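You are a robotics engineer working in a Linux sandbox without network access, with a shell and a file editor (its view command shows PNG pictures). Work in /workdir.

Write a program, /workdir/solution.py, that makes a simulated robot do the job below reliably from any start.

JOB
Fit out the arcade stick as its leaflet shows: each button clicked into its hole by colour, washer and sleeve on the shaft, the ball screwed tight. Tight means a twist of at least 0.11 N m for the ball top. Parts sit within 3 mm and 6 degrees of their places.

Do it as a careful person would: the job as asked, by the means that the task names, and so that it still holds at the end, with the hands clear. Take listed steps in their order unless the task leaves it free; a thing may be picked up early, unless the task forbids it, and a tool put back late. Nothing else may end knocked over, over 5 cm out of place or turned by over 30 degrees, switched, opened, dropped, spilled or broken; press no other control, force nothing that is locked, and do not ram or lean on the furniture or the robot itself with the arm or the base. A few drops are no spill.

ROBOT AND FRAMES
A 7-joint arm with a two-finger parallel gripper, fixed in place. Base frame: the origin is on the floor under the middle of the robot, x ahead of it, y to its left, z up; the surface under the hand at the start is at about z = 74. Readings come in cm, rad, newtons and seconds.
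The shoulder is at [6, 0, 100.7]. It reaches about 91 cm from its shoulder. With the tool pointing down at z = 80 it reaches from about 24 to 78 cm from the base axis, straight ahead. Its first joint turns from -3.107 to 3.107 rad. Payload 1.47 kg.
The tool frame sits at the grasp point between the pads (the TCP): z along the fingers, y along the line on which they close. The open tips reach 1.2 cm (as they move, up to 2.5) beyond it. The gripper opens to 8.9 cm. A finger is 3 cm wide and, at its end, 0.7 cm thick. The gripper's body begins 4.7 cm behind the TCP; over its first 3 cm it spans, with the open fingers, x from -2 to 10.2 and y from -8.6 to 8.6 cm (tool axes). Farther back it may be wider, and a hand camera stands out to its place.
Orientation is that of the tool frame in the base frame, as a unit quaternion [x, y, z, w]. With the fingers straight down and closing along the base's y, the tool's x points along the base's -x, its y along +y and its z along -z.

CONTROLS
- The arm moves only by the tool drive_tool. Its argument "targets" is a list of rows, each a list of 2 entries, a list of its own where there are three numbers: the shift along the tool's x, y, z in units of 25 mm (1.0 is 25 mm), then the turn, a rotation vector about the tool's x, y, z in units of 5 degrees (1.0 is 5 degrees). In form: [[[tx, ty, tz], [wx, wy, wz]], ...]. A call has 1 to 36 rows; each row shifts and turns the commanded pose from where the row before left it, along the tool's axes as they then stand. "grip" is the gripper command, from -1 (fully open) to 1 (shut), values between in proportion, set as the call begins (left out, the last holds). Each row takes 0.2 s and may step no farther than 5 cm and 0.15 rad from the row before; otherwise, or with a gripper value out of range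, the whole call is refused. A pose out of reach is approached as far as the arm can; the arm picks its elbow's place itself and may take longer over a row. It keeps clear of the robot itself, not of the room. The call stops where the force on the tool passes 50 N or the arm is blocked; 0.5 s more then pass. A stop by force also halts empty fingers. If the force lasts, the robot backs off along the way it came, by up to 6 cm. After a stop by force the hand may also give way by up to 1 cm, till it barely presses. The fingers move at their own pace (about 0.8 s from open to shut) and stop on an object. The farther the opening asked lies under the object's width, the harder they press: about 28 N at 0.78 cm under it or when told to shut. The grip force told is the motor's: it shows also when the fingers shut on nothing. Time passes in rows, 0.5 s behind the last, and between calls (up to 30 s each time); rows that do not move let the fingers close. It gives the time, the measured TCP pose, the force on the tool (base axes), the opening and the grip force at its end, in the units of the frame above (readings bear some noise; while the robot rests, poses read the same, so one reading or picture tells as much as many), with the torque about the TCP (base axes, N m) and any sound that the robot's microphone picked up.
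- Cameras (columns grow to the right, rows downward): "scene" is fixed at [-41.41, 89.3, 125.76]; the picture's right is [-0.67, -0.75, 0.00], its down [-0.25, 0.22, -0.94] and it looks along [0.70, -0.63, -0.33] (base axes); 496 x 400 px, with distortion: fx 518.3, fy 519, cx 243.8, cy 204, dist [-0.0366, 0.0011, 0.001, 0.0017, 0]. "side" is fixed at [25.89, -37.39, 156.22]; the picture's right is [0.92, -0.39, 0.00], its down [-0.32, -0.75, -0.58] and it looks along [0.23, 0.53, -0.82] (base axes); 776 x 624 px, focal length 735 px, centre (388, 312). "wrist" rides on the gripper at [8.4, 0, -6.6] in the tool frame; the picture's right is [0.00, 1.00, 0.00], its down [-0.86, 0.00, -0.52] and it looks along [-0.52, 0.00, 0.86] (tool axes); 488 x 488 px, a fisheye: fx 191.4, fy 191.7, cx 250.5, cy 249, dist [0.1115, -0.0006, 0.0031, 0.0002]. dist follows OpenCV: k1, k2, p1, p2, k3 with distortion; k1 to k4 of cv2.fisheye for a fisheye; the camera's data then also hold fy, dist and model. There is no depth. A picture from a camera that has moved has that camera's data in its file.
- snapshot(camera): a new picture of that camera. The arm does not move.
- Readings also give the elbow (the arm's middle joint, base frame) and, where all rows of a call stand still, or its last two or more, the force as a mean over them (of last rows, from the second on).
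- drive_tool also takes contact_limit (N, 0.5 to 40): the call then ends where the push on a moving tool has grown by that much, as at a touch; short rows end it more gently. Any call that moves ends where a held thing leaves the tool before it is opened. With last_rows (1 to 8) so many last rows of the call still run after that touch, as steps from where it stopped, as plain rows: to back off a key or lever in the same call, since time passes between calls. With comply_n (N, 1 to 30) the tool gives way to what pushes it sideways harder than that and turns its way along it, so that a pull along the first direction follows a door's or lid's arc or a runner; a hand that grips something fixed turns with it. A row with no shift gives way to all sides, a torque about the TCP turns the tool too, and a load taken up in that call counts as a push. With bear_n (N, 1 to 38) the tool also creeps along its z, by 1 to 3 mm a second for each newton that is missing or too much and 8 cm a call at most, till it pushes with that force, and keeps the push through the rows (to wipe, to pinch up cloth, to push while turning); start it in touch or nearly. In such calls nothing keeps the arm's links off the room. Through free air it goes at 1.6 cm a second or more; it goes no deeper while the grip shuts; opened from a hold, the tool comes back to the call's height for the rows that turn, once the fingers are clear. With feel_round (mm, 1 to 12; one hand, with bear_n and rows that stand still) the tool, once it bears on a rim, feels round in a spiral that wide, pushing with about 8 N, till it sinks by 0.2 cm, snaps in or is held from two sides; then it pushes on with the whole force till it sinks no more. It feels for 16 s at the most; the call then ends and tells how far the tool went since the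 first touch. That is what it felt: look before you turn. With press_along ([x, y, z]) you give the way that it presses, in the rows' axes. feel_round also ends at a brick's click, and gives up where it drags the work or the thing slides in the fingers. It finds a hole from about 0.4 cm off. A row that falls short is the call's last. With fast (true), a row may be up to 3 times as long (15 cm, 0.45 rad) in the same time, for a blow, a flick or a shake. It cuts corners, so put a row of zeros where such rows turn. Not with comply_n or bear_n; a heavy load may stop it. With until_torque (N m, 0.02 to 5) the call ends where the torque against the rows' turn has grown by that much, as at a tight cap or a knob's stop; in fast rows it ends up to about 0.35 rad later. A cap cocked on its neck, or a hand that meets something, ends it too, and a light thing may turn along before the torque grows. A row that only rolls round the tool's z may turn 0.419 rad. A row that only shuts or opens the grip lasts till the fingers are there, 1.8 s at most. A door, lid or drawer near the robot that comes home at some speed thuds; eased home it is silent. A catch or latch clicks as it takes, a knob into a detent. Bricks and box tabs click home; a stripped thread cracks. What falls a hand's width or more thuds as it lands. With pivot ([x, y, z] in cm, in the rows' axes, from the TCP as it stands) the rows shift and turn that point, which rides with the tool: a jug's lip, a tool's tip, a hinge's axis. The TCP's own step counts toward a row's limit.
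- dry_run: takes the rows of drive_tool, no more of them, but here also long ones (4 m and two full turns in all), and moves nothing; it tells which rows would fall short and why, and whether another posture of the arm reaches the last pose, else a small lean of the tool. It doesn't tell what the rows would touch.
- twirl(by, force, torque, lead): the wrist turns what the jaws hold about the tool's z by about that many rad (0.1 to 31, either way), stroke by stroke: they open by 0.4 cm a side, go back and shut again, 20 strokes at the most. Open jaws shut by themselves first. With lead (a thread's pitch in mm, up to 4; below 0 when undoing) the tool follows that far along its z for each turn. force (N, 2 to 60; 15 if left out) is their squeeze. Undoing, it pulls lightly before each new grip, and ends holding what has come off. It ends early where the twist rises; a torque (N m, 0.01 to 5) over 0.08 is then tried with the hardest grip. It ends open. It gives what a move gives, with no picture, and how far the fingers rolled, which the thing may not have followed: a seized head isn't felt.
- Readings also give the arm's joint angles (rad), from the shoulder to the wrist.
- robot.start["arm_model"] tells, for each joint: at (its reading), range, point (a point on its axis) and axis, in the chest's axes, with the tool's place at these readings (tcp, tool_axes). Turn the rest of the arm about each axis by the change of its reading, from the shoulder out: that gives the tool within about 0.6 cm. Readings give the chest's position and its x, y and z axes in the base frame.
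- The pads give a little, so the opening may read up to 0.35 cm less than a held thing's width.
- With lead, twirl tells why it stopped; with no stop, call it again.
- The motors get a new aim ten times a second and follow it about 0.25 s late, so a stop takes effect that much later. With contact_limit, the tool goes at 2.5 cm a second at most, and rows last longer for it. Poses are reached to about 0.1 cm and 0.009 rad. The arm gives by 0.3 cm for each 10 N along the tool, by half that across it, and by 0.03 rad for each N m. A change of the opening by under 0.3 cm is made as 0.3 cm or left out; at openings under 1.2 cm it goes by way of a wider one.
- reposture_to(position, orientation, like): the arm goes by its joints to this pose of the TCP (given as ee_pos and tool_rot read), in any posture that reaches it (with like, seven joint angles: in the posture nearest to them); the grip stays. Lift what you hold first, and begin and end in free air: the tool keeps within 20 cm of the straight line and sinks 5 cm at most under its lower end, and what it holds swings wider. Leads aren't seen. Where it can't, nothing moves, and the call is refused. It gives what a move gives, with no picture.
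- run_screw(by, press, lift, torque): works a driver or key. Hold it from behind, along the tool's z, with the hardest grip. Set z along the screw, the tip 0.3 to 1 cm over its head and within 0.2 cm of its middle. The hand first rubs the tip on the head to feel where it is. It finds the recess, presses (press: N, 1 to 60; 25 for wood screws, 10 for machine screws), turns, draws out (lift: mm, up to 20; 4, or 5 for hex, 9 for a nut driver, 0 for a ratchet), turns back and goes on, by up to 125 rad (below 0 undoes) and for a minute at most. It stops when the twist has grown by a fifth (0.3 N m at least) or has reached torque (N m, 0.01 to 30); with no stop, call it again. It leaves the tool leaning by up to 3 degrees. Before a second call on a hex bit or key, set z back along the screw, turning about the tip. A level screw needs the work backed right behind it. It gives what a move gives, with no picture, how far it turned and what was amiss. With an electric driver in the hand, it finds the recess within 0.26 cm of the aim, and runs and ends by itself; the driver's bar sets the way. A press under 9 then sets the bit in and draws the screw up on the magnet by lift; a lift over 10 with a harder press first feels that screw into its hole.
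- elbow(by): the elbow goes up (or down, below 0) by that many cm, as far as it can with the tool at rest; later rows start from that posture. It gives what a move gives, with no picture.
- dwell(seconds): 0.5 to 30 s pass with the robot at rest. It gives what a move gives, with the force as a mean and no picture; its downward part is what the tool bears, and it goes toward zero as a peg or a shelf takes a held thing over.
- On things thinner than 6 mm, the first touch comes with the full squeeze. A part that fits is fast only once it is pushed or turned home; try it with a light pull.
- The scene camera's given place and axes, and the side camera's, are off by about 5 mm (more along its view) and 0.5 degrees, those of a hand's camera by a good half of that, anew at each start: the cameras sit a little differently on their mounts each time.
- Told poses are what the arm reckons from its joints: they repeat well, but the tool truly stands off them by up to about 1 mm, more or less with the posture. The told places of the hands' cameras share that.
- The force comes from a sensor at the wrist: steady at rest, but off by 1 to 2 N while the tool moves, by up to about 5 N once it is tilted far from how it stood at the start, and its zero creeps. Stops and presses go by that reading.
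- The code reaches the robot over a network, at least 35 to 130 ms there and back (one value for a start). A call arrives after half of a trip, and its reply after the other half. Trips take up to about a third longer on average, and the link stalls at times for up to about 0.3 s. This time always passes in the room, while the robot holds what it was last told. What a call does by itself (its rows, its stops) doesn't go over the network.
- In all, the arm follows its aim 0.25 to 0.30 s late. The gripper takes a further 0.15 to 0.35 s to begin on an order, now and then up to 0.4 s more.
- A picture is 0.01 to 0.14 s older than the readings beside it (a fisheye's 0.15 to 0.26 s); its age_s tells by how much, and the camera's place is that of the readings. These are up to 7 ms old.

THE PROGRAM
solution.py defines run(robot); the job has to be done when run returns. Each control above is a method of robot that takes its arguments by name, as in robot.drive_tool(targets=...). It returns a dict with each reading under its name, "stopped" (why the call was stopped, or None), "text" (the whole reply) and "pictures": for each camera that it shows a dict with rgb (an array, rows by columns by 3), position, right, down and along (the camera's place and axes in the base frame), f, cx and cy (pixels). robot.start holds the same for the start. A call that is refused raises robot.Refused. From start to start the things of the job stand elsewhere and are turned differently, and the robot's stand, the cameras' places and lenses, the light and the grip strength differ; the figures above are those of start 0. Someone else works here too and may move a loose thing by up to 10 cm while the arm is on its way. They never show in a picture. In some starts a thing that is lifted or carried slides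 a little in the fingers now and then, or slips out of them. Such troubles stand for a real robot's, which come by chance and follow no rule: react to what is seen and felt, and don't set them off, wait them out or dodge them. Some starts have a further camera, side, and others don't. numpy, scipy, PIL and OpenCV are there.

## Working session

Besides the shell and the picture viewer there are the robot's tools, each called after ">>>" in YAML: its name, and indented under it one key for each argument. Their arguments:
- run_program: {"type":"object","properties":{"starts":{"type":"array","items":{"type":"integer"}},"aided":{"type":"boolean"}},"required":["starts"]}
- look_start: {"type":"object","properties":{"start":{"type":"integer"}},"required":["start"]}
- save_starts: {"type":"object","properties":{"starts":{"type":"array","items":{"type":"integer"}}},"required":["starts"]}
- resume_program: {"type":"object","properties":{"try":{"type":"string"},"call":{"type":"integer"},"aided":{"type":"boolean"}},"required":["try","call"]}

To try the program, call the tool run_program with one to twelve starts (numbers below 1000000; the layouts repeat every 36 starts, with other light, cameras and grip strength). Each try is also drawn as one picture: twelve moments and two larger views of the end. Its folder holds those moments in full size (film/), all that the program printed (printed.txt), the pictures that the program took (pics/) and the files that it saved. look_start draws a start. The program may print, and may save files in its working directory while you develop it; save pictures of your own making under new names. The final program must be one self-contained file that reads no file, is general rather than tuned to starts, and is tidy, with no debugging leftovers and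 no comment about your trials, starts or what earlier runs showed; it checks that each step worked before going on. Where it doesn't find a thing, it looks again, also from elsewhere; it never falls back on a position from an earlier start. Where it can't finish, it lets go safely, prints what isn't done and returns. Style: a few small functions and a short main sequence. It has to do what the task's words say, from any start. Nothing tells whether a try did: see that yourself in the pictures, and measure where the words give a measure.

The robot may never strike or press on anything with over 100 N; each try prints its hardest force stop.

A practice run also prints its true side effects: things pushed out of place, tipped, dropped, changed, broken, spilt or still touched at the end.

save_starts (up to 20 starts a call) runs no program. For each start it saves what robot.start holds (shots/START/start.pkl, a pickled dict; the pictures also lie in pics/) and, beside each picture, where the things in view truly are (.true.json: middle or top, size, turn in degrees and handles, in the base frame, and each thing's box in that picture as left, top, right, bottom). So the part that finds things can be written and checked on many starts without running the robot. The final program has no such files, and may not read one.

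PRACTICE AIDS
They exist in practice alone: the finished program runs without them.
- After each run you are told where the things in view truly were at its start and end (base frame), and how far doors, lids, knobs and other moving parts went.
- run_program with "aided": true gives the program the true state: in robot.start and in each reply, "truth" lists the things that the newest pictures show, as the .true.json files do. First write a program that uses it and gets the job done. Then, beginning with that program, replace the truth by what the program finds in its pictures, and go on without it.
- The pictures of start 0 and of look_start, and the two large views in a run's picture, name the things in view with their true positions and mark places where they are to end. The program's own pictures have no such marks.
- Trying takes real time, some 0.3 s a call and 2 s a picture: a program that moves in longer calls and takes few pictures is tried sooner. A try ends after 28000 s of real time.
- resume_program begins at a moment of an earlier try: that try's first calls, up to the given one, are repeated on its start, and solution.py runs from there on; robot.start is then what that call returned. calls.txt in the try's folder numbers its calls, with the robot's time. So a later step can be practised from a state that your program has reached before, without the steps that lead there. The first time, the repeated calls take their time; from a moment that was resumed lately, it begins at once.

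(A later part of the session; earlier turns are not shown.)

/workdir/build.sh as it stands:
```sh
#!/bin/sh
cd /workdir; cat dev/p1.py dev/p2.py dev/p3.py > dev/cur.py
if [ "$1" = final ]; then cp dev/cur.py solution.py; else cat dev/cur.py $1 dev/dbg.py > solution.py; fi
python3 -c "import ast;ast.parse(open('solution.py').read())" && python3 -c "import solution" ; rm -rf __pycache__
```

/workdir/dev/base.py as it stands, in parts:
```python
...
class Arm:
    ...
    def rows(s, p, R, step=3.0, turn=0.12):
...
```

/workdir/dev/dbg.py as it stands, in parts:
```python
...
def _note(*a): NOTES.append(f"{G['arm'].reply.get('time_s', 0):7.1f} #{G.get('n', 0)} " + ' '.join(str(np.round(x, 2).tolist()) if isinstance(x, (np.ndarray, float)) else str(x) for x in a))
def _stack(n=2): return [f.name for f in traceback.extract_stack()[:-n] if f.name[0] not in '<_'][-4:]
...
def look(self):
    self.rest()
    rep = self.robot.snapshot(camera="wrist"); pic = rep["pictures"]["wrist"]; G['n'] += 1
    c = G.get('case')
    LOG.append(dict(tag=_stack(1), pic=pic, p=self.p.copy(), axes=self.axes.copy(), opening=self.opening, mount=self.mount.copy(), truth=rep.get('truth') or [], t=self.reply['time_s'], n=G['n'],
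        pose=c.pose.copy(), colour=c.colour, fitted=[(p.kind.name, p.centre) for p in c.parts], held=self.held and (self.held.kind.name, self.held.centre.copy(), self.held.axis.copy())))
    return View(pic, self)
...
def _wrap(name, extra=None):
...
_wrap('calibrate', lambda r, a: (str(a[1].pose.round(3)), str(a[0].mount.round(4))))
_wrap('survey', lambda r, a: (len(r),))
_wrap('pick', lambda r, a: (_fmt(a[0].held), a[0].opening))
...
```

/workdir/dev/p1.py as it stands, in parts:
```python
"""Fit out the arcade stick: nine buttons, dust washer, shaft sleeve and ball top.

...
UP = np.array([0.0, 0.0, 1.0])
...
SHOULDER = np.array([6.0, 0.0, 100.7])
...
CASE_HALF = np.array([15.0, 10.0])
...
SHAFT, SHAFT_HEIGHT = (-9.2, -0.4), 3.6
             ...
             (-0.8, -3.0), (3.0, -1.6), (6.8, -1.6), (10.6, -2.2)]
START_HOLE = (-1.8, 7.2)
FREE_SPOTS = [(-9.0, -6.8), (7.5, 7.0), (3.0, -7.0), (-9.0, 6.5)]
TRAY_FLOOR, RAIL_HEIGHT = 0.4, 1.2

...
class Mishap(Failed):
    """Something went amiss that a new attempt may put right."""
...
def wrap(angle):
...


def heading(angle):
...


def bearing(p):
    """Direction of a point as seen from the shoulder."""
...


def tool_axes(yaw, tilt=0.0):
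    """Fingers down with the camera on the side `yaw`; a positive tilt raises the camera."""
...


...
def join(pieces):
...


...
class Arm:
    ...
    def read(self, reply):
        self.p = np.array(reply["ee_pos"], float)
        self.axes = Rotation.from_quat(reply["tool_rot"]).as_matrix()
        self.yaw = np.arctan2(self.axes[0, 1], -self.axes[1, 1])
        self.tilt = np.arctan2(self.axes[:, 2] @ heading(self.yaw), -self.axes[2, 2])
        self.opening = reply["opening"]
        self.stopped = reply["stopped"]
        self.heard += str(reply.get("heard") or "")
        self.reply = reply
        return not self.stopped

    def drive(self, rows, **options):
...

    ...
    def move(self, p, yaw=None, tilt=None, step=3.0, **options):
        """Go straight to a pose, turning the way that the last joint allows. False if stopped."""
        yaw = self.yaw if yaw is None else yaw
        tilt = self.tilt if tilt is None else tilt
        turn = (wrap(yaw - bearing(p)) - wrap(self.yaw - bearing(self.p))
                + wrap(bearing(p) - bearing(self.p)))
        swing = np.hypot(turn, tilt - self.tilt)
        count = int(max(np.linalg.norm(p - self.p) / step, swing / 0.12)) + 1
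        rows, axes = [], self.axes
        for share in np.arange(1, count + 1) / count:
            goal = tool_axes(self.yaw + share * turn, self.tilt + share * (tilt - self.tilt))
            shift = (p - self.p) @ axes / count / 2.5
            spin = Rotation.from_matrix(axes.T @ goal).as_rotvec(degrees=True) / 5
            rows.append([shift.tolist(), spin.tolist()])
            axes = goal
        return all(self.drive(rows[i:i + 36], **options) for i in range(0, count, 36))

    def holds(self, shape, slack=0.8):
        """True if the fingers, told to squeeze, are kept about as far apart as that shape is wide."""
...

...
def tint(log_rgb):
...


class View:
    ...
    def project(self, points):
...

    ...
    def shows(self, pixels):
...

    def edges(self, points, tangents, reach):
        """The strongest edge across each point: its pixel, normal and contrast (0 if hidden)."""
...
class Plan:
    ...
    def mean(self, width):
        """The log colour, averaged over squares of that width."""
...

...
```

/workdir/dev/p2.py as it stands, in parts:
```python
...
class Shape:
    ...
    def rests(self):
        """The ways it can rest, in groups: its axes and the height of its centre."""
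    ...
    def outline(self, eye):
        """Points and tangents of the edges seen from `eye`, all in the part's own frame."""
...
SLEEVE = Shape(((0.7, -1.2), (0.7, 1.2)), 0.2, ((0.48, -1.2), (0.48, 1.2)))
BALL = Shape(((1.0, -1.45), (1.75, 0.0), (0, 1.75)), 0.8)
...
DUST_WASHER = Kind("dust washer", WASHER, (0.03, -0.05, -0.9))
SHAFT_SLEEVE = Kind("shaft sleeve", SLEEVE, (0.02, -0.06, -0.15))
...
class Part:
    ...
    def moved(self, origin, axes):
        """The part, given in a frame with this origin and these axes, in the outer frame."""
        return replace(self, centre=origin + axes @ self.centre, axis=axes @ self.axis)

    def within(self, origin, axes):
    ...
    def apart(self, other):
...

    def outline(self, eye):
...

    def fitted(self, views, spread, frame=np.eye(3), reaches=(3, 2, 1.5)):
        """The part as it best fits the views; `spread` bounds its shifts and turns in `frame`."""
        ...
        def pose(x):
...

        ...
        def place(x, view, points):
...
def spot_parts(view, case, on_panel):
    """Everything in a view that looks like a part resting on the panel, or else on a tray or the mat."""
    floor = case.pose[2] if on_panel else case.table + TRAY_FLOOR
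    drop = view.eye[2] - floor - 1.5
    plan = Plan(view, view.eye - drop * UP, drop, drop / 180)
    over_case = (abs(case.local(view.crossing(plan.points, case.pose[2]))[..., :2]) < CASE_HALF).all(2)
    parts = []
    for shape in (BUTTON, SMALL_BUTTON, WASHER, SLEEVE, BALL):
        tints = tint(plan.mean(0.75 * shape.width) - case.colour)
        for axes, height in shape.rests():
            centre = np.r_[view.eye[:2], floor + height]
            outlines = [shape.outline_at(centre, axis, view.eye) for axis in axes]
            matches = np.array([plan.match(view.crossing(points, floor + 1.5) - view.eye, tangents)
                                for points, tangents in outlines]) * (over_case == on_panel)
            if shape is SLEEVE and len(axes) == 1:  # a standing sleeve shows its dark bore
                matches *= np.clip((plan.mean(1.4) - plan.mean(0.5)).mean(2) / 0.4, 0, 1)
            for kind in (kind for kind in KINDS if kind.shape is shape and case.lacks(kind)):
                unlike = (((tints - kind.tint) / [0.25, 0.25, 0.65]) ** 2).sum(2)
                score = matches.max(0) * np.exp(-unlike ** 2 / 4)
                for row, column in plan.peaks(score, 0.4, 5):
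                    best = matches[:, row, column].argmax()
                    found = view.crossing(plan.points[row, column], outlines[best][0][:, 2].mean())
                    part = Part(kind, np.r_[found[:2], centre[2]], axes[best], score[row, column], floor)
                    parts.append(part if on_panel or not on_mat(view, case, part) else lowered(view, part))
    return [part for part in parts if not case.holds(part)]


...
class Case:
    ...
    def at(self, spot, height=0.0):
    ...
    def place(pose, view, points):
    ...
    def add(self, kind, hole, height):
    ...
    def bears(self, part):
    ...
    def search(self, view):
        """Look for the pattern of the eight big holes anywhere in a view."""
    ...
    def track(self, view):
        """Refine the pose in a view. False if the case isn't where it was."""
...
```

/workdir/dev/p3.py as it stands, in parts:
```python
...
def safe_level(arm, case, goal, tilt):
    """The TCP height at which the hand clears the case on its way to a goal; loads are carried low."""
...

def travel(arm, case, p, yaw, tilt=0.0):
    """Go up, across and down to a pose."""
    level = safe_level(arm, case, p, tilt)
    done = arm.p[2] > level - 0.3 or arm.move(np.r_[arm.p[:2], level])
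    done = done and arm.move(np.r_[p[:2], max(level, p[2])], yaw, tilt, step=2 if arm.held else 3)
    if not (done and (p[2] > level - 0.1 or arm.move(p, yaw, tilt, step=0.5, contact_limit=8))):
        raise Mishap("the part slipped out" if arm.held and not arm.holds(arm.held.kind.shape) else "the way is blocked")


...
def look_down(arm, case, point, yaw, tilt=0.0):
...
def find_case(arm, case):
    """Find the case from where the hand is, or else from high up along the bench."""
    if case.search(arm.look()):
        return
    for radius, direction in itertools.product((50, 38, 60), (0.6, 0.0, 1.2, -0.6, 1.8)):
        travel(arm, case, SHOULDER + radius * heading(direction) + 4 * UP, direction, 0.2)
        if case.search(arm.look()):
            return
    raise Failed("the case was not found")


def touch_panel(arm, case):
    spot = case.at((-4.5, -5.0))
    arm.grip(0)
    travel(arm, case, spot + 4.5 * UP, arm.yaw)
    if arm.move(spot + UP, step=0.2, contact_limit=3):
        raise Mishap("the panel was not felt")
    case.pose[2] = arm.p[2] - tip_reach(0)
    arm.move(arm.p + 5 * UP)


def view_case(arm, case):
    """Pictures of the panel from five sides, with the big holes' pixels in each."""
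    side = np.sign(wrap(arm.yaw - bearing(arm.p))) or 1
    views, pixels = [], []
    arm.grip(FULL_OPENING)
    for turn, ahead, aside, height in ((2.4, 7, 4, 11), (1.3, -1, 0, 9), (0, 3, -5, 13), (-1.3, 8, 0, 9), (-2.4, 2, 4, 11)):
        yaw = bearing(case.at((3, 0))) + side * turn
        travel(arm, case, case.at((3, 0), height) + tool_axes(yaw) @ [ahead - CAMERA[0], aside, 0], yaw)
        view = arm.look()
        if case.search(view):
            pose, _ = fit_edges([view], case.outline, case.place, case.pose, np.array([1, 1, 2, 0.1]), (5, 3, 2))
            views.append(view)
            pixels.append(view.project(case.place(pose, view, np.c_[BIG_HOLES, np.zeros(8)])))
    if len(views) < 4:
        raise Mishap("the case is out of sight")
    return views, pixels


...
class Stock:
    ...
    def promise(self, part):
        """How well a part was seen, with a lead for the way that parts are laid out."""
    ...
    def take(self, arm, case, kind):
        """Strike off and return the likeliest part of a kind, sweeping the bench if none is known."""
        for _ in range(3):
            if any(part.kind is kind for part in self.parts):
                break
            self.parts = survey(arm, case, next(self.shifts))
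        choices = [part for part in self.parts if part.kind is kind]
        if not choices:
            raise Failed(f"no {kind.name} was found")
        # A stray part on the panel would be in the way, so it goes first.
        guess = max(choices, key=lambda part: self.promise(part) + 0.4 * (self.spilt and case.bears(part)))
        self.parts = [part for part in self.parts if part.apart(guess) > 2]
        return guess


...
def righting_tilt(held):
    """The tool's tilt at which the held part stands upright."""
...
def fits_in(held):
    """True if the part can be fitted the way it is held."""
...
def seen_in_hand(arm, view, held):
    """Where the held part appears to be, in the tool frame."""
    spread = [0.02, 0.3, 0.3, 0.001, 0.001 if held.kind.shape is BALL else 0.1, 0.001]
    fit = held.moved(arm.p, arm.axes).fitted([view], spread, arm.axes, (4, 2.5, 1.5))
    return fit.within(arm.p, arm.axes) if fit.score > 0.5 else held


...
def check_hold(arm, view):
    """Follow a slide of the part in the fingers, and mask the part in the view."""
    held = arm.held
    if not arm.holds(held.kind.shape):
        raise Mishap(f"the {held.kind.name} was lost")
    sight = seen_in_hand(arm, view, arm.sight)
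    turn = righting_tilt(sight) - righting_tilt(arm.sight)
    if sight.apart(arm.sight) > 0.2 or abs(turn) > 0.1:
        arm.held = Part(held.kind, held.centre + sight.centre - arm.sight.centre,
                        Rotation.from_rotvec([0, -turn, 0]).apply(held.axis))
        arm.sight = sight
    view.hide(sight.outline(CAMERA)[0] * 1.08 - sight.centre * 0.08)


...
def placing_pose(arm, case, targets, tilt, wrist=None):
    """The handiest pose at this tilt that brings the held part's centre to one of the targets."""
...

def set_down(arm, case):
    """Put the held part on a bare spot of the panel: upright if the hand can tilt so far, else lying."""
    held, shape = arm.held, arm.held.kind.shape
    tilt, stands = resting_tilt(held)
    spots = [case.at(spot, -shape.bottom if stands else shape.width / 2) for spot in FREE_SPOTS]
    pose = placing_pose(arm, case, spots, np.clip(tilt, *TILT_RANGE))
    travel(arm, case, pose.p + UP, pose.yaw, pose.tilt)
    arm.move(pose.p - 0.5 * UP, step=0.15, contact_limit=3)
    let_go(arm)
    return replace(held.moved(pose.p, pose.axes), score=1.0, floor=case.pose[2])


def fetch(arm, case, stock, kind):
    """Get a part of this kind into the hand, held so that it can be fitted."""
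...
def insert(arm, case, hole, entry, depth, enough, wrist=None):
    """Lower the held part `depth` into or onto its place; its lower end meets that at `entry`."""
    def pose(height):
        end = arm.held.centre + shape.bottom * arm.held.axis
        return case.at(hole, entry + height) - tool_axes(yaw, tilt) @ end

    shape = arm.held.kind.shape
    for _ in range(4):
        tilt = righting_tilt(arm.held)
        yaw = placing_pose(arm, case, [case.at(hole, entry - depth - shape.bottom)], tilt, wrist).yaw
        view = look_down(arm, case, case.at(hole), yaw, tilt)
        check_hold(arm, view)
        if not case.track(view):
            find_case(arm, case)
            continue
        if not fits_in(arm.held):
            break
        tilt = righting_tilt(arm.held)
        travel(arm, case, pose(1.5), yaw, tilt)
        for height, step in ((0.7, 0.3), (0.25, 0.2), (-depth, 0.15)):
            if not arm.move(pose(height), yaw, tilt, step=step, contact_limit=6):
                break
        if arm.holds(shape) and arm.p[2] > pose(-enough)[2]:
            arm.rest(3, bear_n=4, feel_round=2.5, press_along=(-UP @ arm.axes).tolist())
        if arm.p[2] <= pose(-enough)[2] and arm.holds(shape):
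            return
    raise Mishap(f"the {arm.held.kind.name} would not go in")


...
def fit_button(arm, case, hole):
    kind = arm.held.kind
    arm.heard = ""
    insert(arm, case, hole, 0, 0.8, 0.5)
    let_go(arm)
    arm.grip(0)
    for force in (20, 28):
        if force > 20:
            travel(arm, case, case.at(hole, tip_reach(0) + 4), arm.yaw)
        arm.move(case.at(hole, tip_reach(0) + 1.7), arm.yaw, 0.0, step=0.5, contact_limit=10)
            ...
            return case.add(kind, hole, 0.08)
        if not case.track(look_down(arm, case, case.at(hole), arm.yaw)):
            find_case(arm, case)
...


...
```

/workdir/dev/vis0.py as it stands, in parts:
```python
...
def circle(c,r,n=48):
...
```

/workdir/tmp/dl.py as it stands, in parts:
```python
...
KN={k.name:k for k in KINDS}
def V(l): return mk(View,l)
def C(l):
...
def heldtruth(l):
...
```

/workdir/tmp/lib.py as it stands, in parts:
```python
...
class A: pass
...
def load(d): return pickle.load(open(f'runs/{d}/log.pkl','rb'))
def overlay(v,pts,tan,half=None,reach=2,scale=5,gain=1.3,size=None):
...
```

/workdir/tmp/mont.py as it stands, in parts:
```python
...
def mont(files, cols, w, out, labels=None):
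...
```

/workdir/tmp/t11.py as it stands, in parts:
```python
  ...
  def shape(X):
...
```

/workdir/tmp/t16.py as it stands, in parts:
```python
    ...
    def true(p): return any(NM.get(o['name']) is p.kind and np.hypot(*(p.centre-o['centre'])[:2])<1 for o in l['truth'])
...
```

```bash
cd /workdir && for d in runs/013_*; do echo == $d; grep "sleeve" $d/notes.txt | grep "inspect v\|seen_in\|pick v\|fit_sleeve" | sed 's/shaft sleeve//; s/None stopped.*//' | cut -c9-130; done; python3 tmp/st.py 011
```

```text
== runs/013_start18
#389 inspect v60 [24.59, 78.17, 75.57][-0.0, -0.0, 1.0]s0.89 grasp rel-0.30 t0.48
#395 seen_in_hand v61 [-1.07, 0.04, 2.74][0.49, 0.0, -0.87]s0.68
#397 pick v61  [-1.07, 0.04, 2.76][0.46, 0.0, -0.89]s0.89 1.41
#401 seen_in_hand v62 [-1.06, -0.01, 2.55][0.4, 0.0, -0.92]s0.75
#405     fit_sleeve/insert/move/drive [27.78, 65.27, 85.26] open 1.41 F [-0.1, -0.3, -0.1] 
== runs/013_start19
#390 inspect v60 [53.35, 39.66, 75.57][-0.0, 0.0, 1.0]s0.86 grasp rel1.65 t0
#396 seen_in_hand v61 [0.02, 0.05, 2.63][0.03, -0.0, -1.0]s0.70
#398 pick v61  [0.02, 0.05, 2.75][0.01, 0.0, -1.0]s0.86 1.32
#402 seen_in_hand v62 [0.02, 0.03, 2.66][0.03, -0.0, -1.0]s0.79
== runs/013_start21
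#374 inspect v55 [10.92, 71.86, 75.54][-0.0, 0.0, 1.0]s0.86 grasp rel0.30 t0.12
#380 seen_in_hand v56 [-0.27, 0.09, 2.67][0.13, -0.0, -0.99]s0.88
#382 pick v56  [-0.28, 0.09, 2.78][0.12, 0.0, -0.99]s0.86 1.32
#386 seen_in_hand v57 [-0.27, 0.08, 2.6][0.03, -0.0, -1.0]s0.75
#390     fit_sleeve/insert/move/drive [17.35, 64.94, 85.13] open 1.32 F [-1.1, 0.1, 0.5] 
== runs/013_start23
#373 inspect v54 [48.16, 46.06, 75.65][0.0, -0.0, 1.0]s0.86 grasp rel1.50 t0
#379 seen_in_hand v55 [0.04, 0.02, 2.97][-0.15, 0.0, -0.99]s0.52
#381 pick v55  [0.03, 0.02, 2.77][-0.0, 0.0, -1.0]s0.86 1.32
#385 seen_in_hand v56 [0.04, 0.02, 2.62][0.02, 0.0, -1.0]s0.72
#389     fit_sleeve/insert/move/drive [45.48, 26.39, 86.53] open 1.32 F [-0.8, 0.1, 0.8] 
#390     fit_sleeve/insert/rest/drive [45.37, 26.32, 85.63] open 1.32 F [-0.7, 0.6, 0.7] 
#394 seen_in_hand v57 [0.04, -0.03, 2.53][-0.09, 0.0, -1.0]s0.71
#398     fit_sleeve/insert/move/drive [45.27, 26.91, 86.45] open 1.32 F [-1.0, 0.7, 0.1] 
#399     fit_sleeve/insert/rest/drive [45.35, 26.95, 83.99] open 1.27 F [-0.1, 1.0, 0.7] 
== runs/013_start24
#437 inspect v74 [16.03, 79.65, 75.55][0.0, 0.0, 1.0]s0.86 grasp rel-0.15 t0.48
#443 seen_in_hand v75 [-1.12, 0.09, 2.69][0.47, -0.0, -0.88]s0.66
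#445 pick v75  [-1.12, 0.09, 2.75][0.46, 0.0, -0.89]s0.86 1.4
#449 seen_in_hand v76 [-1.11, 0.05, 2.53][0.38, -0.0, -0.92]s0.84
#453     fit_sleeve/insert/move/drive [22.86, 60.47, 85.29] open 1.4 F [0.0, 0.5, -0.6] 
== runs/013_start25
#391 inspect v60 [55.44, 33.09, 75.6][0.0, -0.0, 1.0]s0.74 grasp rel-1.65 t0
#397 seen_in_hand v61 [-0.02, 0.08, 2.36][0.2, 0.0, -0.98]s0.67
#399 pick v61  [-0.02, 0.08, 2.74][-0.0, 0.0, -1.0]s0.74 1.32
#403 seen_in_hand v62 [-0.01, -0.03, 2.31][0.31, 0.0, -0.95]s0.79
#412 seen_in_hand v65 [-0.01, 0.03, 2.18][0.34, 0.0, -0.94]s0.72
#416     fit_sleeve/insert/move/drive [49.38, 23.77, 86.44] open 1.32 F [-0.5, 0.4, 0.6] 
#417     fit_sleeve/insert/rest/drive [49.38, 23.86, 85.21] open 1.32 F [0.7, 0.9, 1.0] 
== runs/013_start26
#419 inspect v68 [56.6, 40.89, 75.61][0.0, 0.0, 1.0]s0.72 grasp rel-1.80 t0
#425 seen_in_hand v69 [-0.05, -0.03, 2.74][0.02, -0.0, -1.0]s0.92
#427 pick v69  [-0.04, -0.03, 2.82][-0.0, 0.0, -1.0]s0.72 1.4
#431 seen_in_hand v70 [-0.05, 0.01, 2.74][0.05, -0.0, -1.0]s0.73
#439 seen_in_hand v73 [-0.05, 0.02, 2.9][-0.01, -0.0, -1.0]s0.67
#443     fit_sleeve/insert/move/drive [44.63, 18.61, 86.4] open 1.33 F [0.3, -0.3, 0.1] 
#444     fit_sleeve/insert/rest/drive [44.49, 18.58, 83.94] open 1.33 F [0.3, -0.7, 0.7] 
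== runs/013_start8
#479 inspect v83 [45.72, 13.24, 80.45][0.84, 0.54, 0.0]s0.54 grasp rel0.24 t-0.5
#510 inspect v91 [51.08, 54.05, 75.15][-0.0, -0.0, 1.0]s0.90 grasp rel-1.50 t0.12
#519 seen_in_hand v92 [-0.3, -0.1, 2.68][0.15, 0.0, -0.99]s0.69
#521 pick v92  [-0.3, -0.1, 2.8][0.12, 0.0, -0.99]s0.90 1.36
#525 seen_in_hand v93 [-0.31, -0.05, 2.62][0.15, 0.0, -0.99]s0.64
#530     fit_sleeve/insert/move/drive [45.13, 30.8, 86.43] open 1.33 F [-0.3, 0.7, 0.7] 
#531     fit_sleeve/insert/rest/drive [45.18, 30.98, 83.92] open 1.33 F [0.0, 0.9, 0.7] 
011_start10 insp 63 86 70 83 86 82 83 85 74 76 81 76 94 | blk 0 feel 1 conf ['0.98', '0.84', '0.97'] minshare 0.71 raised 1
011_start11 insp 86 72 84 87 86 83 89 80 83 90 69 87 | blk 0 feel 0 conf ['0.98', '0.85', '0.97'] minshare 0.78 raised 0
011_start12 insp 89 79 84 87 83 75 85 85 83 87 83 86 85 | blk 2 feel 2 conf ['0.96', '0.88', '0.95'] minshare 0.82 raised 2
011_start14 insp 88 86 84 84 84 82 87 85 80 90 72 95 | blk 0 feel 1 conf ['0.96', '0.92', '0.93'] minshare 0.77 raised 0
011_start22 insp  | blk 0 feel 0 conf [] minshare 0 raised 1
011_start3 insp 85 89 84 86 88 86 79 89 69 79 91 93 | blk 3 feel 2 conf ['0.96', '0.91', '0.93'] minshare 0.64 raised 0
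011_start7 insp 83 68 81 83 87 84 85 66 85 86 73 94 | blk 0 feel 0 conf ['0.94', '0.85', '0.95'] minshare 0.73 raised 0
011_start9 insp 85 69 83 87 86 83 88 69 83 86 88 93 | blk 1 feel 1 conf ['0.96', '0.93'] minshare 0.79 raised 1
```

```bash
cd /workdir && cat > tmp/t42.py <<'EOF'
from dl import *
ims=[];lab=[]
for run in ('013_start18','013_start21','013_start23','013_start25','013_start19','013_start8'):
    L=load(run); k=0; first=None
    for i,l in enumerate(L):
        if l['held'] and l['held'][0]=='shaft sleeve' and k<2:
            k+=1; v=V(l); first=first or Part(SHAFT_SLEEVE,l['held'][1],l['held'][2]); p=first.moved(l['p'],l['axes'])
            ims.append(overlay(v,*p.outline(v.eye),size=310)); lab.append(run[9:]+'/%d'%i)
mont(ims,4,310,'tmp/o.png',lab)
EOF
python3 tmp/t42.py
```

```text
(no output)
```

View /workdir/tmp/o.png

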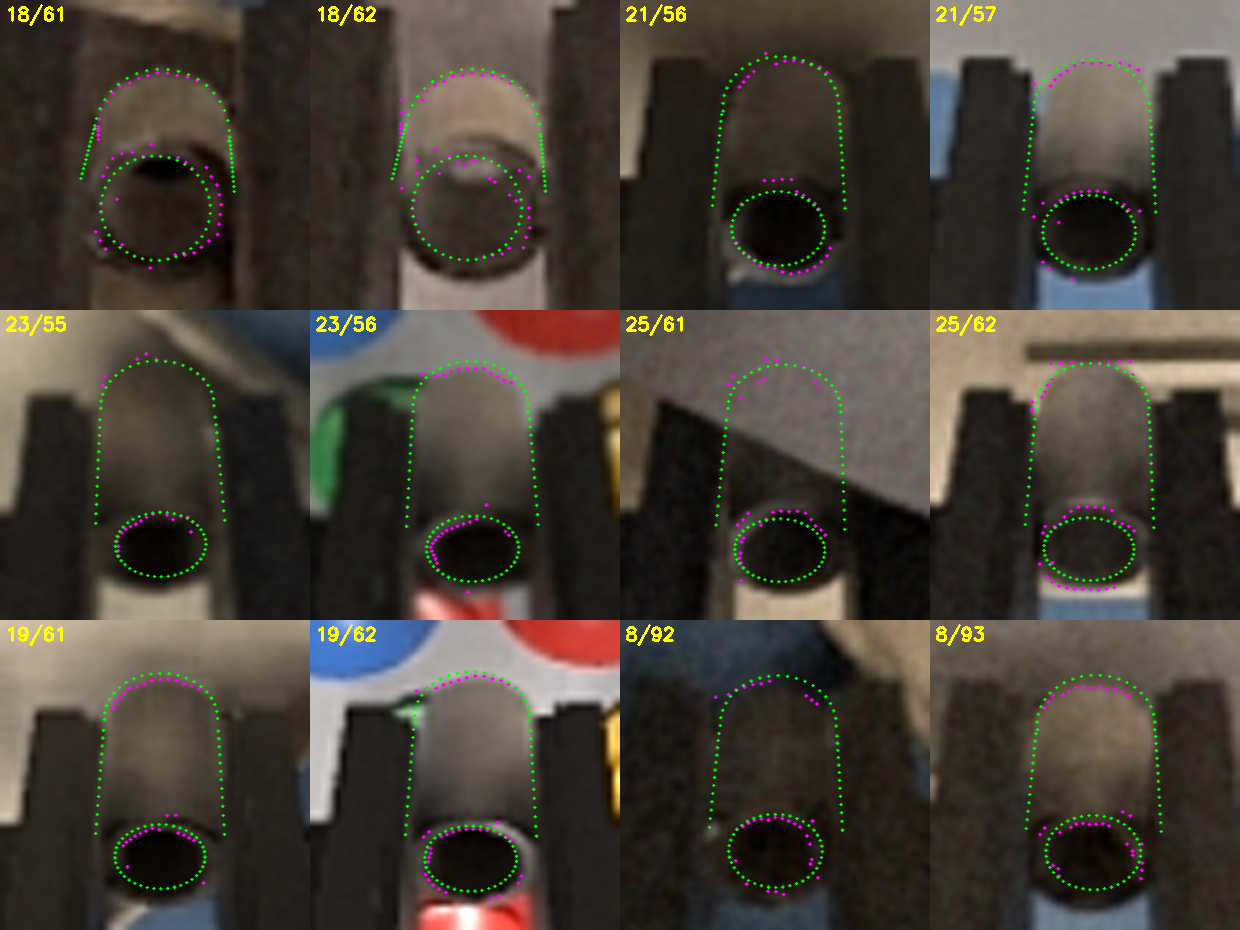

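```bash
cd /workdir && cat > tmp/t43.py <<'EOF'
from dl import *
for d in sorted(glob.glob('runs/0*')):
    run=d[5:]
    try: L=load(run)
    except Exception: continue
    ref=None; n=0
    for i,l in enumerate(L):
        if not l.get('held') or not l.get('truth'): ref=None; continue
        try: h=heldtruth(l)
        except Exception as e: continue
        if h is None: continue
        tilt=np.degrees(np.arccos(-l['axes'][2,2]))
        if 'pick' in l['tag'] or ref is None: ref=(h,l['held'],i); continue
        n+=1; dd=h[0]-ref[0][0]
        if 0.15<np.linalg.norm(dd)<3 or abs(h[1]-ref[0][1])>3 and np.linalg.norm(dd)<3: print(run,i,l['held'][0],'shift',dd.round(2),'tilt',ref[0][1],h[1],'tool',round(tilt),'open',l['opening'])
    if n: print('--',run,n)
EOF
python3 tmp/t43.py 2>&1 | tail -70
```

```text
/workdir/tmp/t43.py:12: RuntimeWarning: invalid value encountered in arccos
  tilt=np.degrees(np.arccos(-l['axes'][2,2]))
008_start20 19 yellow button shift [-0.11  0.06 -0.09] tilt 0 1 tool 0 open 3.28
008_start20 24 green button shift [ 0.01 -0.01  0.09] tilt 1 7 tool 7 open 3.28
008_start20 50 white button shift [ 0.25 -0.01  0.  ] tilt 0 0 tool 0 open 2.69
-- 008_start20 14
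-- 008_start4 10
008_start5 32 blue button shift [0.01 0.11 0.29] tilt 0 0 tool 0 open 3.28
-- 008_start5 14
010_start20 20 shaft sleeve shift [-0.07  0.01  0.05] tilt 90 146 tool 28 open 1.28
-- 010_start20 3
010_start4 24 shaft sleeve shift [ 0.07 -0.07  0.17] tilt 90 135 tool 0 open 1.29
010_start4 25 shaft sleeve shift [ 0.04 -0.07  0.15] tilt 90 135 tool 0 open 1.29
-- 010_start4 5
-- 010_start6 6
011_start10 39 blue button shift [-0.07 -0.02  0.21] tilt 0 0 tool 0 open 3.27
011_start10 64 shaft sleeve shift [-0.04  0.09 -0.22] tilt 2 1 tool 0 open 1.29
-- 011_start10 12
-- 011_start11 12
-- 011_start12 13
-- 011_start14 12
-- 011_start3 12
011_start7 27 blue button shift [-0.13  0.08 -0.01] tilt 0 1 tool 0 open 3.31
011_start7 45 red button shift [0.04 0.03 0.28] tilt 0 0 tool 0 open 3.27
011_start7 67 ball top shift [ 0.2   0.1  -0.04] tilt 0 1 tool 0 open 3.46
-- 011_start7 12
011_start9 27 blue button shift [ 0.01 -0.01  0.19] tilt 0 0 tool 0 open 3.27
Traceback (most recent call last):
  File "/workdir/tmp/t43.py", line 15, in <module>
    if 0.15<np.linalg.norm(dd)<3 or abs(h[1]-ref[0][1])>3 and np.linalg.norm(dd)<3: print(run,i,l['held'][0],'shift',dd.round(2),'tilt',ref[0][1],h[1],'tool',round(tilt),'open',l['opening'])
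                                                                                                                                                              ~~~~~^^^^^^
ValueError: cannot convert float NaN to integer
```

```bash
cd /workdir && cat > tmp/t44.py <<'EOF'
from dl import *
ims=[]
for run,i in (('013_start25',62),('013_start23',52),('013_start25',57)):
    l=load(run)[i]; v=V(l); c=C(l); p,t=c.outline(c.pose,v); P=c.place(c.pose,v,p)
    im=(v.rgb[...,::-1]*(0.6+0.4*v.clear[...,None])).astype(np.uint8).copy(); im=cv2.resize(im,None,fx=2,fy=2)
    for q in v.project(P): cv2.circle(im,tuple((q*2+.5).astype(int).tolist()),1,(0,255,0),-1)
    ims.append(im[100:800,138:838]); print(v.shows(v.project(P)).mean())
mont(ims,3,500,'tmp/o.png')
EOF
python3 tmp/t44.py
```

```text
0.0945179584120983
0.2948960302457467
0.4015151515151515
```

View /workdir/tmp/o.png

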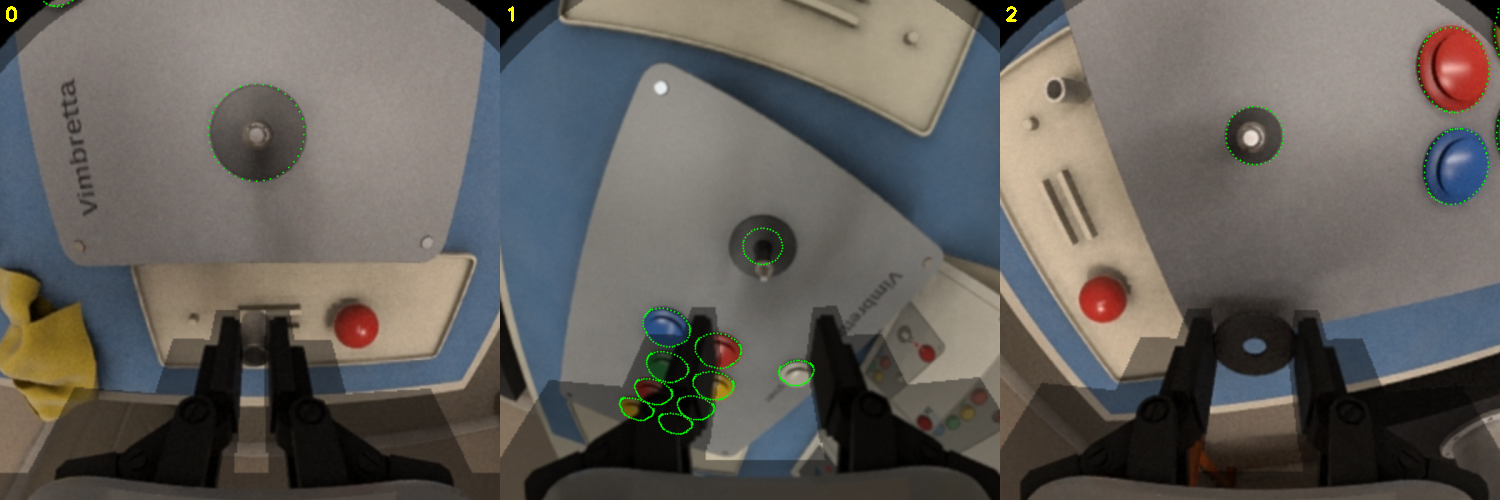

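```bash
cd /workdir && cat > tmp/t45.py <<'EOF'
from dl import *
# residual of the panel's straight edges, against the calibrated pose
R={k:[] for k in range(4)}
for run in ('013_start25','013_start23','013_start18','013_start8','013_start21'):
    L=load(run); pose=[l for l in L if l['colour'] is not None][0]['pose']
    for l in L:
        if l['colour'] is None or not ('insert' in l['tag'] or 'confirm' in l['tag']): continue
        v=V(l); c=C(l); c.pose=pose
        for k in range(4):
            n=heading(np.array(k*np.pi/2)); t=heading(np.array(k*np.pi/2+np.pi/2)); h=CASE_HALF[k%2]; w=CASE_HALF[1-k%2]-2
            pts=n*h+np.arange(-w,w,0.5)[:,None]*t; P=c.place(pose,v,pts); T=c.place(pose,v,pts+t)-P
            f,nn,con=v.edges(P,T,3); px=v.project(P); ok=con>0.03
            scale=np.sum((v.project(c.place(pose,v,pts+0.1*n))-px)*nn,1)/0.1
            if ok.sum()>8: R[k].append((np.median((np.sum((f-px)*nn,1)/scale)[ok]),np.median(abs(scale[ok])),np.mean(abs(np.sum((f-px)*nn,1))[ok]<1.1),ok.sum()/max(v.shows(px).sum(),1)))
for k in R:
    a=np.array(R[k]); print(k,len(a),np.percentile(a[:,0],[5,25,50,75,95]),'px/cm',np.median(a[:,1]),'in',a[:,2].mean(),'contrast',a[:,3].mean())
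EOF
python3 tmp/t45.py
```

```text
0 47 [-0.119 -0.055 -0.029  0.004  0.115] px/cm 8.000222137778144 in 0.8921240908444168 contrast 0.9639976130425143
1 76 [-0.083 -0.06  -0.031  0.005  0.059] px/cm 10.530509648531929 in 0.9102075498124084 contrast 0.9856202451343737
2 52 [-0.079 -0.023 -0.001  0.02   0.053] px/cm 9.165383408875064 in 0.8416940077306874 contrast 0.9737482867992208
3 73 [-0.091 -0.046 -0.018  0.001  0.017] px/cm 9.235151407480007 in 0.9526866179905416 contrast 0.993647834032771
```

```bash
cd /workdir && cat > tmp/t46.py <<'EOF'
from dl import *
import collections
from multiprocessing import Pool
def job(run):
    L=load(run); out=[]
    for l in L:
        if l['colour'] is None or not ('insert' in l['tag'] or 'confirm' in l['tag'] or 'survey' in l['tag']): continue
        v=V(l); c=C(l); true=c.pose.copy(); c.pose[:2]+=5
        d=np.linalg.norm((v.eye-c.place(true,v,np.array([5.,0,0])))[:2])
        ok=c.search(v); e=np.linalg.norm(c.pose[:2]-true[:2]); tr=ok and c.track(v)
        out.append(('survey' if 'survey' in l['tag'] else 'near',len(c.parts),int(d),ok,round(float(e),2) if ok else None,bool(tr),round(float(np.linalg.norm(c.pose[:2]-true[:2])),2) if tr else None))
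    return out
if __name__=='__main__':
    D=sum(Pool(2).map(job,['013_start8','013_start24','013_start25','013_start18']),[])
    G=collections.defaultdict(list)
    for d in D: G[d[:2]].append(d[2:])
    for k in sorted(G): print(k,' '.join(f"{d[0]}:{'-' if not d[1] else d[2]}{'' if d[3] or not d[1] else '!'}" for d in sorted(G[k],key=lambda d:d[0])))
EOF
time python3 tmp/t46.py
```

```text
('near', 0) 5:- 5:0.11 5:0.09 6:0.08
('near', 1) 2:0.19 2:0.05 3:0.02 3:0.09
('near', 2) 2:0.19 3:0.1 3:0.16 3:0.03
('near', 3) 5:- 5:- 6:- 6:-
('near', 4) 6:0.11 6:- 6:- 6:0.12
('near', 5) 2:0.09 2:0.11 2:0.04 2:0.03
('near', 6) 1:0.02 2:0.06 2:0.05 2:0.03
('near', 7) 5:- 5:- 6:- 6:0.21
('near', 8) 2:0.08 9:- 9:- 9:-
('near', 9) 10:- 10:- 10:- 11:- 13:- 13:- 13:0.32 14:-
('near', 10) 10:- 10:- 10:0.11 11:- 13:0.35 13:- 13:- 14:- 14:- 14:- 14:0.31 14:- 14:- 14:0.29 20:- 20:- 20:0.16 20:- 22:0.12
('survey', 0) 3:0.08 4:0.02 4:0.07 4:0.08 13:- 13:- 13:- 14:- 16:0.03 17:0.02 17:0.07 17:0.06 26:- 26:- 26:- 26:- 27:0.17 28:0.1 28:0.09 28:0.13 35:- 37:- 37:- 37:-
('survey', 4) 8:0.12 8:0.08 15:0.04 15:0.08 19:0.21 19:0.25 27:- 27:- 29:- 29:- 38:- 38:-
('survey', 6) 10:0.08 10:0.04 10:0.03 16:0.06 28:- 38:-
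('survey', 7) 3:0.05 6:0.03 13:- 15:- 16:0.1 17:0.21 26:- 27:- 27:0.7 28:- 37:- 37:-
('survey', 8) 8:0.14 15:0.15 19:0.25 27:- 29:0.69 38:-
('survey', 10) 4:0.06 7:0.11 7:0.06 8:0.07 13:- 15:- 15:0.24 15:- 17:0.14 18:0.23 18:- 19:0.24 26:- 27:- 27:- 27:- 28:- 28:0.61 28:- 29:- 37:- 38:- 38:- 38:-
real	0m15.321s
user	0m26.229s
sys	0m1.970s
```

```bash
cd /workdir && python3 - <<'EOF'
p1=open('dev/p1.py').read(); p2=open('dev/p2.py').read(); p3=open('dev/p3.py').read()
def sub(s,a,b):
    assert s.count(a)==1,(s.count(a),a); return s.replace(a,b)

p1=sub(p1,'''        self.reply = reply
        return not self.stopped
''','''        self.joints = reply["joint angles"]
        self.reply = reply
        return not self.stopped
''')
p1=sub(p1,'''        """Go straight to a pose, turning the way that the last joint allows. False if stopped."""''',
 '''        """Go straight to a pose, turning the way that the last joint allows. False if it falls short."""''')
p1=sub(p1,'''        return all(self.drive(rows[i:i + 36], **options) for i in range(0, count, 36))
''','''        unhindered = all(self.drive(rows[i:i + 36], **options) for i in range(0, count, 36))
        return unhindered and np.linalg.norm(self.p - p) < 0.5 and abs(wrap(self.yaw - yaw)) < 0.1
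''')

p2=sub(p2,'''        tints = tint(plan.mean(0.75 * shape.width) - case.colour)
        for axes, height in shape.rests():
''','''        for axes, height in shape.rests():
''')
p2=sub(p2,'''            if shape is SLEEVE and len(axes) == 1:  # a standing sleeve shows its dark bore
                matches *= np.clip((plan.mean(1.4) - plan.mean(0.5)).mean(2) / 0.4, 0, 1)
''','''            colour = plan.mean(0.75 * shape.width)
            if shape is SLEEVE and len(axes) == 1:  # a standing sleeve is a light ring round a dark bore
                colour = plan.mean(shape.width)
                matches *= np.clip((colour - plan.mean(0.5)).mean(2) / 0.4, 0, 1)
                colour += 0.2 * (colour - plan.mean(0.5))
''')
p2=sub(p2,'''                unlike = (((tints - kind.tint) / [0.25, 0.25, 0.65]) ** 2).sum(2)
''','''                unlike = (((tint(colour - case.colour) - kind.tint) / [0.25, 0.25, 0.65]) ** 2).sum(2)
''')

p3=sub(p3,'''def travel(arm, case, p, yaw, tilt=0.0):
    """Go up, across and down to a pose."""
    level = safe_level(arm, case, p, tilt)
    done = arm.p[2] > level - 0.3 or arm.move(np.r_[arm.p[:2], level])
    done = done and arm.move(np.r_[p[:2], max(level, p[2])], yaw, tilt, step=2 if arm.held else 3)
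    if not (done and (p[2] > level - 0.1 or arm.move(p, yaw, tilt, step=0.5, contact_limit=8))):
        raise Mishap("the part slipped out" if arm.held and not arm.holds(arm.held.kind.shape) else "the way is blocked")
''','''def unwind(arm, case):
    """Bring the elbow, which wanders sideways as the arm works, back over the arm; done high and close in."""
    spot = np.r_[(SHOULDER + 44 * heading(bearing(arm.p)))[:2], case.pose[2] + 16]
    arm.move(np.r_[arm.p[:2], spot[2]])
    arm.move(spot)
    if arm.p[2] > spot[2] - 3:
        arm.read(arm.robot.reposture_to(
            position=spot.tolist(), orientation=Rotation.from_matrix(tool_axes(arm.yaw)).as_quat().tolist(),
            like=[bearing(spot), 0, 0, 2, 0, 1, wrap(bearing(spot) - arm.yaw)]))


def travel(arm, case, p, yaw, tilt=0.0):
    """Go up, across and down to a pose."""
    for _ in range(2):
        level = safe_level(arm, case, p, tilt)
        if ((arm.p[2] > level - 0.3 or arm.move(np.r_[arm.p[:2], level]))
                and arm.move(np.r_[p[:2], max(level, p[2])], yaw, tilt, step=2 if arm.held else 3)
                and (p[2] > level - 0.1 or arm.move(p, yaw, tilt, step=0.5, contact_limit=8))):
            return
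        if arm.stopped:
            break
        unwind(arm, case)
    raise Mishap("the part slipped out" if arm.held and not arm.holds(arm.held.kind.shape) else "the way is blocked")
''')
p3=sub(p3,"itertools.product((50, 38, 60), (0.6, 0.0, 1.2, -0.6, 1.8))","itertools.product((50, 38, 60), (bearing(arm.p), 0.6, 0.0, 1.2, -0.6, 1.8))")
p3=sub(p3,'''    if arm.move(spot + UP, step=0.2, contact_limit=3):
''','''    arm.move(spot + UP, step=0.2, contact_limit=3)
    if not arm.stopped:
''')
p3=sub(p3,'''        # A stray part on the panel would be in the way, so it goes first.
        guess = max(choices, key=lambda part: self.promise(part) + 0.4 * (self.spilt and case.bears(part)))
''','''        # Only a spilt part can lie on the panel; there it would be in the way, so it goes first.
        guess = max(choices, key=lambda part: self.promise(part) + (0.4 if self.spilt else -0.2) * case.bears(part))
''')
p3=sub(p3,"score=1.0, floor=case.pose[2])","score=2.0, floor=case.pose[2])")
p3=sub(p3,'''    spread = [0.02, 0.3, 0.3, 0.001, 0.001 if held.kind.shape is BALL else 0.1, 0.001]
    fit = held.moved(arm.p, arm.axes).fitted([view], spread, arm.axes, (4, 2.5, 1.5))
''','''    fit = held.moved(arm.p, arm.axes).fitted([view], [0.02, 0.3, 0.3] + [0.001] * 3, arm.axes, (4, 2.5, 1.5))
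''')
p3=sub(p3,'''    held = arm.held
    if not arm.holds(held.kind.shape):
        raise Mishap(f"the {held.kind.name} was lost")
    sight = seen_in_hand(arm, view, arm.sight)
    turn = righting_tilt(sight) - righting_tilt(arm.sight)
    if sight.apart(arm.sight) > 0.2 or abs(turn) > 0.1:
        arm.held = Part(held.kind, held.centre + sight.centre - arm.sight.centre,
                        Rotation.from_rotvec([0, -turn, 0]).apply(held.axis))
        arm.sight = sight
''','''    if not arm.holds(arm.held.kind.shape):
        raise Mishap(f"the {arm.held.kind.name} was lost")
    sight = seen_in_hand(arm, view, arm.sight)
    if sight.apart(arm.sight) > 0.2:
        arm.held = replace(arm.held, centre=arm.held.centre + sight.centre - arm.sight.centre)
        arm.sight = sight
''')
p3=sub(p3,'''    shape = arm.held.kind.shape
    for _ in range(4):
        tilt = righting_tilt(arm.held)
        yaw = placing_pose(arm, case, [case.at(hole, entry - depth - shape.bottom)], tilt, wrist).yaw
        view = look_down(arm, case, case.at(hole), yaw, tilt)
        check_hold(arm, view)
        if not case.track(view):
            find_case(arm, case)
            continue
        if not fits_in(arm.held):
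            break
        tilt = righting_tilt(arm.held)
        travel''','''    shape, tilt = arm.held.kind.shape, righting_tilt(arm.held)
    for _ in range(4):
        yaw = placing_pose(arm, case, [case.at(hole, entry - depth - shape.bottom)], tilt, wrist).yaw
        view = look_down(arm, case, (case.at(hole) + case.at(MIDDLE)) / 2, yaw, tilt)
        check_hold(arm, view)
        if not case.track(view):
            find_case(arm, case)
            continue
        travel''')
p3=p3.replace("case.at((3, 0), height)","case.at(MIDDLE, height)").replace("case.at((3, 0))","case.at(MIDDLE)")
p1=sub(p1,"START_HOLE = (-1.8, 7.2)\n","START_HOLE = (-1.8, 7.2)\nMIDDLE = (3.0, 0.0)  # of the hole pattern\n")
p3=sub(p3,'''        case.track(view)
        seen = Part(kind, case.at(SHAFT, height), UP).fitted([view], [0.3, 0.3, 0.1] + [0.001] * 3, reaches=(5, 3, 1.5))
        if seen.score > 0.6:
            return seen
''','''        tracked = case.track(view)
        seen = Part(kind, case.at(SHAFT, height), UP).fitted([view], [0.3, 0.3, 0.1] + [0.001] * 3, reaches=(5, 3, 1.5))
        if seen.score > 0.6:
            return seen
        if not tracked:
            find_case(arm, case)
''')
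p3=sub(p3,"    for force in (20, 28):\n","    for force in (20, 28, 28):\n")
p3=sub(p3,"case.track(look_down(arm, case, case.at(hole), arm.yaw))","case.track(look_down(arm, case, case.at(MIDDLE), arm.yaw))")
p3=sub(p3,'''            set_down(arm, case)
        fetch(arm, case, stock, kind)
''','''            set_down(arm, case)
        if abs(arm.joints[2]) > 1:
            unwind(arm, case)
        fetch(arm, case, stock, kind)
''')
open('dev/p1.py','w').write(p1); open('dev/p2.py','w').write(p2); open('dev/p3.py','w').write(p3)

d=open('dev/dbg.py').read()
d=sub(d,"    return r\nArm.read","    short = [k + str(reply[k]) for k in reply if 'out of reach' in k]\n    if short: _note('   SHORT', '/'.join(_stack()), self.p, self.joints, short[0][45:])\n    return r\nArm.read")
d=sub(d,"_wrap('survey'","_wrap('unwind', lambda r, a: (a[0].joints,)); _wrap('find_case')\n_wrap('survey'")
d=sub(d,"n=G['n'],","n=G['n'], joints=self.joints,")
open('dev/dbg.py','w').write(d)
EOF
./build.sh && python3 tmp/t41.py | grep -v match | cut -c1-200; cat > tmp/t47.py <<'EOF'
from dl import *
from multiprocessing import Pool
def job(run):
    L=load(run); out=[]; ref=None
    for i,l in enumerate(L):
        if not l['held']: ref=None; continue
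        a=A(); a.p=l['p']; a.axes=l['axes']; v=V(l)
        if 'pick' in l['tag']:
            h=Part(KN[l['held'][0]],l['held'][1],l['held'][2]); ref=seen_in_hand(a,v,h); t0=l['truth'] and heldtruth(l)
        elif ref and 'insert' in l['tag'] and 'look_down' in l['tag']:
            s=seen_in_hand(a,v,ref); t=l['truth'] and heldtruth(l)
            out.append((l['held'][0][-6:],run,i,(s.centre-ref.centre).round(2),round(ref.centre[1],2),round(ref.centre[2]-h.centre[2],2),(t[0]-t0[0]).round(2) if t and t0 else None)); ref=None
    return out
if __name__=='__main__':
    D=sum(Pool(2).map(job,[d[5:] for k in ('010','011','013') for d in sorted(glob.glob(f'runs/{k}*'))]),[])
    for d in sorted(D,key=lambda d:d[0]):
        if np.linalg.norm(d[3])>0.17 or d[6] is not None and np.linalg.norm(d[6])>.17 or abs(d[4])>.12: print(*d)
    print(len(D))
EOF
python3 tmp/t47.py
```

```text
61 [50.399 52.873 95.292] [([51.0, 54.0, 75.1], [0.0, 0.0, 1.0], 0.97), ([61.3, 60.5, 75.0], [0.0, 1.0, 0.0], 0.57), ([45.6, 47.0, 75.0], [1.0, 0.0, 0.0], 0.53), ([43.2, 47.1, 75.0], [1.0, 0.0, 0.0], 
68 [50.404 53.685 95.343] [([50.9, 54.1, 75.1], [0.0, 0.0, 1.0], 0.94), ([61.2, 60.7, 75.0], [0.0, 1.0, 0.0], 0.58), ([62.4, 60.6, 75.0], [0.0, 1.0, 0.0], 0.53), ([54.4, 58.6, 75.0], [1.0, 0.0, 0.0], 
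75 [50.635 53.565 95.375] [([51.1, 54.0, 75.1], [0.0, 0.0, 1.0], 0.95), ([61.5, 60.7, 75.0], [0.0, 1.0, 0.0], 0.64), ([43.3, 58.6, 75.0], [1.0, 0.0, 0.0], 0.47), ([45.8, 58.6, 75.0], [1.0, 0.0, 0.0], 
90 [46.703 48.548 94.331] [([51.1, 54.0, 75.1], [0.0, 0.0, 1.0], 0.97), ([51.2, 54.3, 74.6], [0.6, 0.8, 0.0], 0.62), ([33.5, 58.3, 75.0], [1.0, 0.0, 0.0], 0.55), ([45.6, 58.3, 75.0], [1.0, 0.0, 0.0], 
button 011_start10 39 [-0.03 -0.06  0.3 ] -0.03 -0.13 [-0.07 -0.02  0.21]
button 011_start7 45 [-0.04 -0.04  0.31] 0.06 -0.09 [0.04 0.03 0.28]
button 011_start9 27 [-0.05 -0.01  0.19] 0.06 -0.1 [ 0.01 -0.01  0.19]
button 011_start9 49 [-0.04 -0.01  0.22] 0.03 -0.05 [-0.01  0.09  0.27]
ll top 011_start7 67 [-0.01  0.01  0.05] 0.05 0.01 [ 0.2   0.1  -0.04]
sleeve 010_start4 24 [-0.01 -0.01  0.04] 0.0 0.0 [ 0.07 -0.07  0.17]
sleeve 011_start10 64 [ 0.02 -0.   -0.35] -0.03 -0.1 [-0.04  0.09 -0.22]
sleeve 011_start12 64 [ 0.01 -0.04 -0.23] 0.02 -0.06 [ 0.   -0.09 -0.04]
sleeve 011_start14 56 [ 0.01 -0.02 -0.33] 0.0 0.0 [-0.06 -0.02 -0.05]
sleeve 013_start18 62 [ 0.01 -0.06 -0.27] 0.06 -0.01 None
sleeve 013_start24 76 [ 0.   -0.09 -0.26] 0.08 -0.07 None
washer 010_start6 15 [-0.01 -0.04  0.05] 0.13 -0.06 [0.01 0.03 0.06]
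192
```

```bash
cd /workdir && python3 - <<'EOF'
p3=open('dev/p3.py').read()
a="    if sight.apart(arm.sight) > 0.2:\n"; assert a in p3
p3=p3.replace(a,"    if sight.centre[2] - arm.sight.centre[2] > 0.18:\n").replace("Follow a slide of the part in the fingers","Follow a slide of the part down the fingers")
open('dev/p3.py','w').write(p3)
EOF
cat > dev/e9.py <<'EOF'

# experiment: the believed case pose jumps, as if the case had been moved
_rng = np.random.default_rng(); _done = set()
def _jump(case, key):
    if key not in _done:
        _done.add(key); d = _rng.uniform(3, 9) * heading(np.array(_rng.uniform(0, 6.3))); case.pose = case.pose + [d[0], d[1], 0, _rng.uniform(-0.1, 0.1)]; _note('JUMP', key, d)
_insert, _confirm, _let_go = insert, confirm, let_go
def insert(arm, case, *a, **k):
    if len(case.parts) in (2, 7, 10): _jump(case, ('insert', arm.held.kind.name, len(case.parts)))
    return _insert(arm, case, *a, **k)
def confirm(arm, case, kind, height):
    if kind is DUST_WASHER: _jump(case, 'confirm')
    return _confirm(arm, case, kind, height)
def let_go(arm):
    _let_go(arm)
    if len(G['case'].parts) == 4: _jump(G['case'], 'press')
EOF
./build.sh dev/e9.py
```

```text
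(no output)
```

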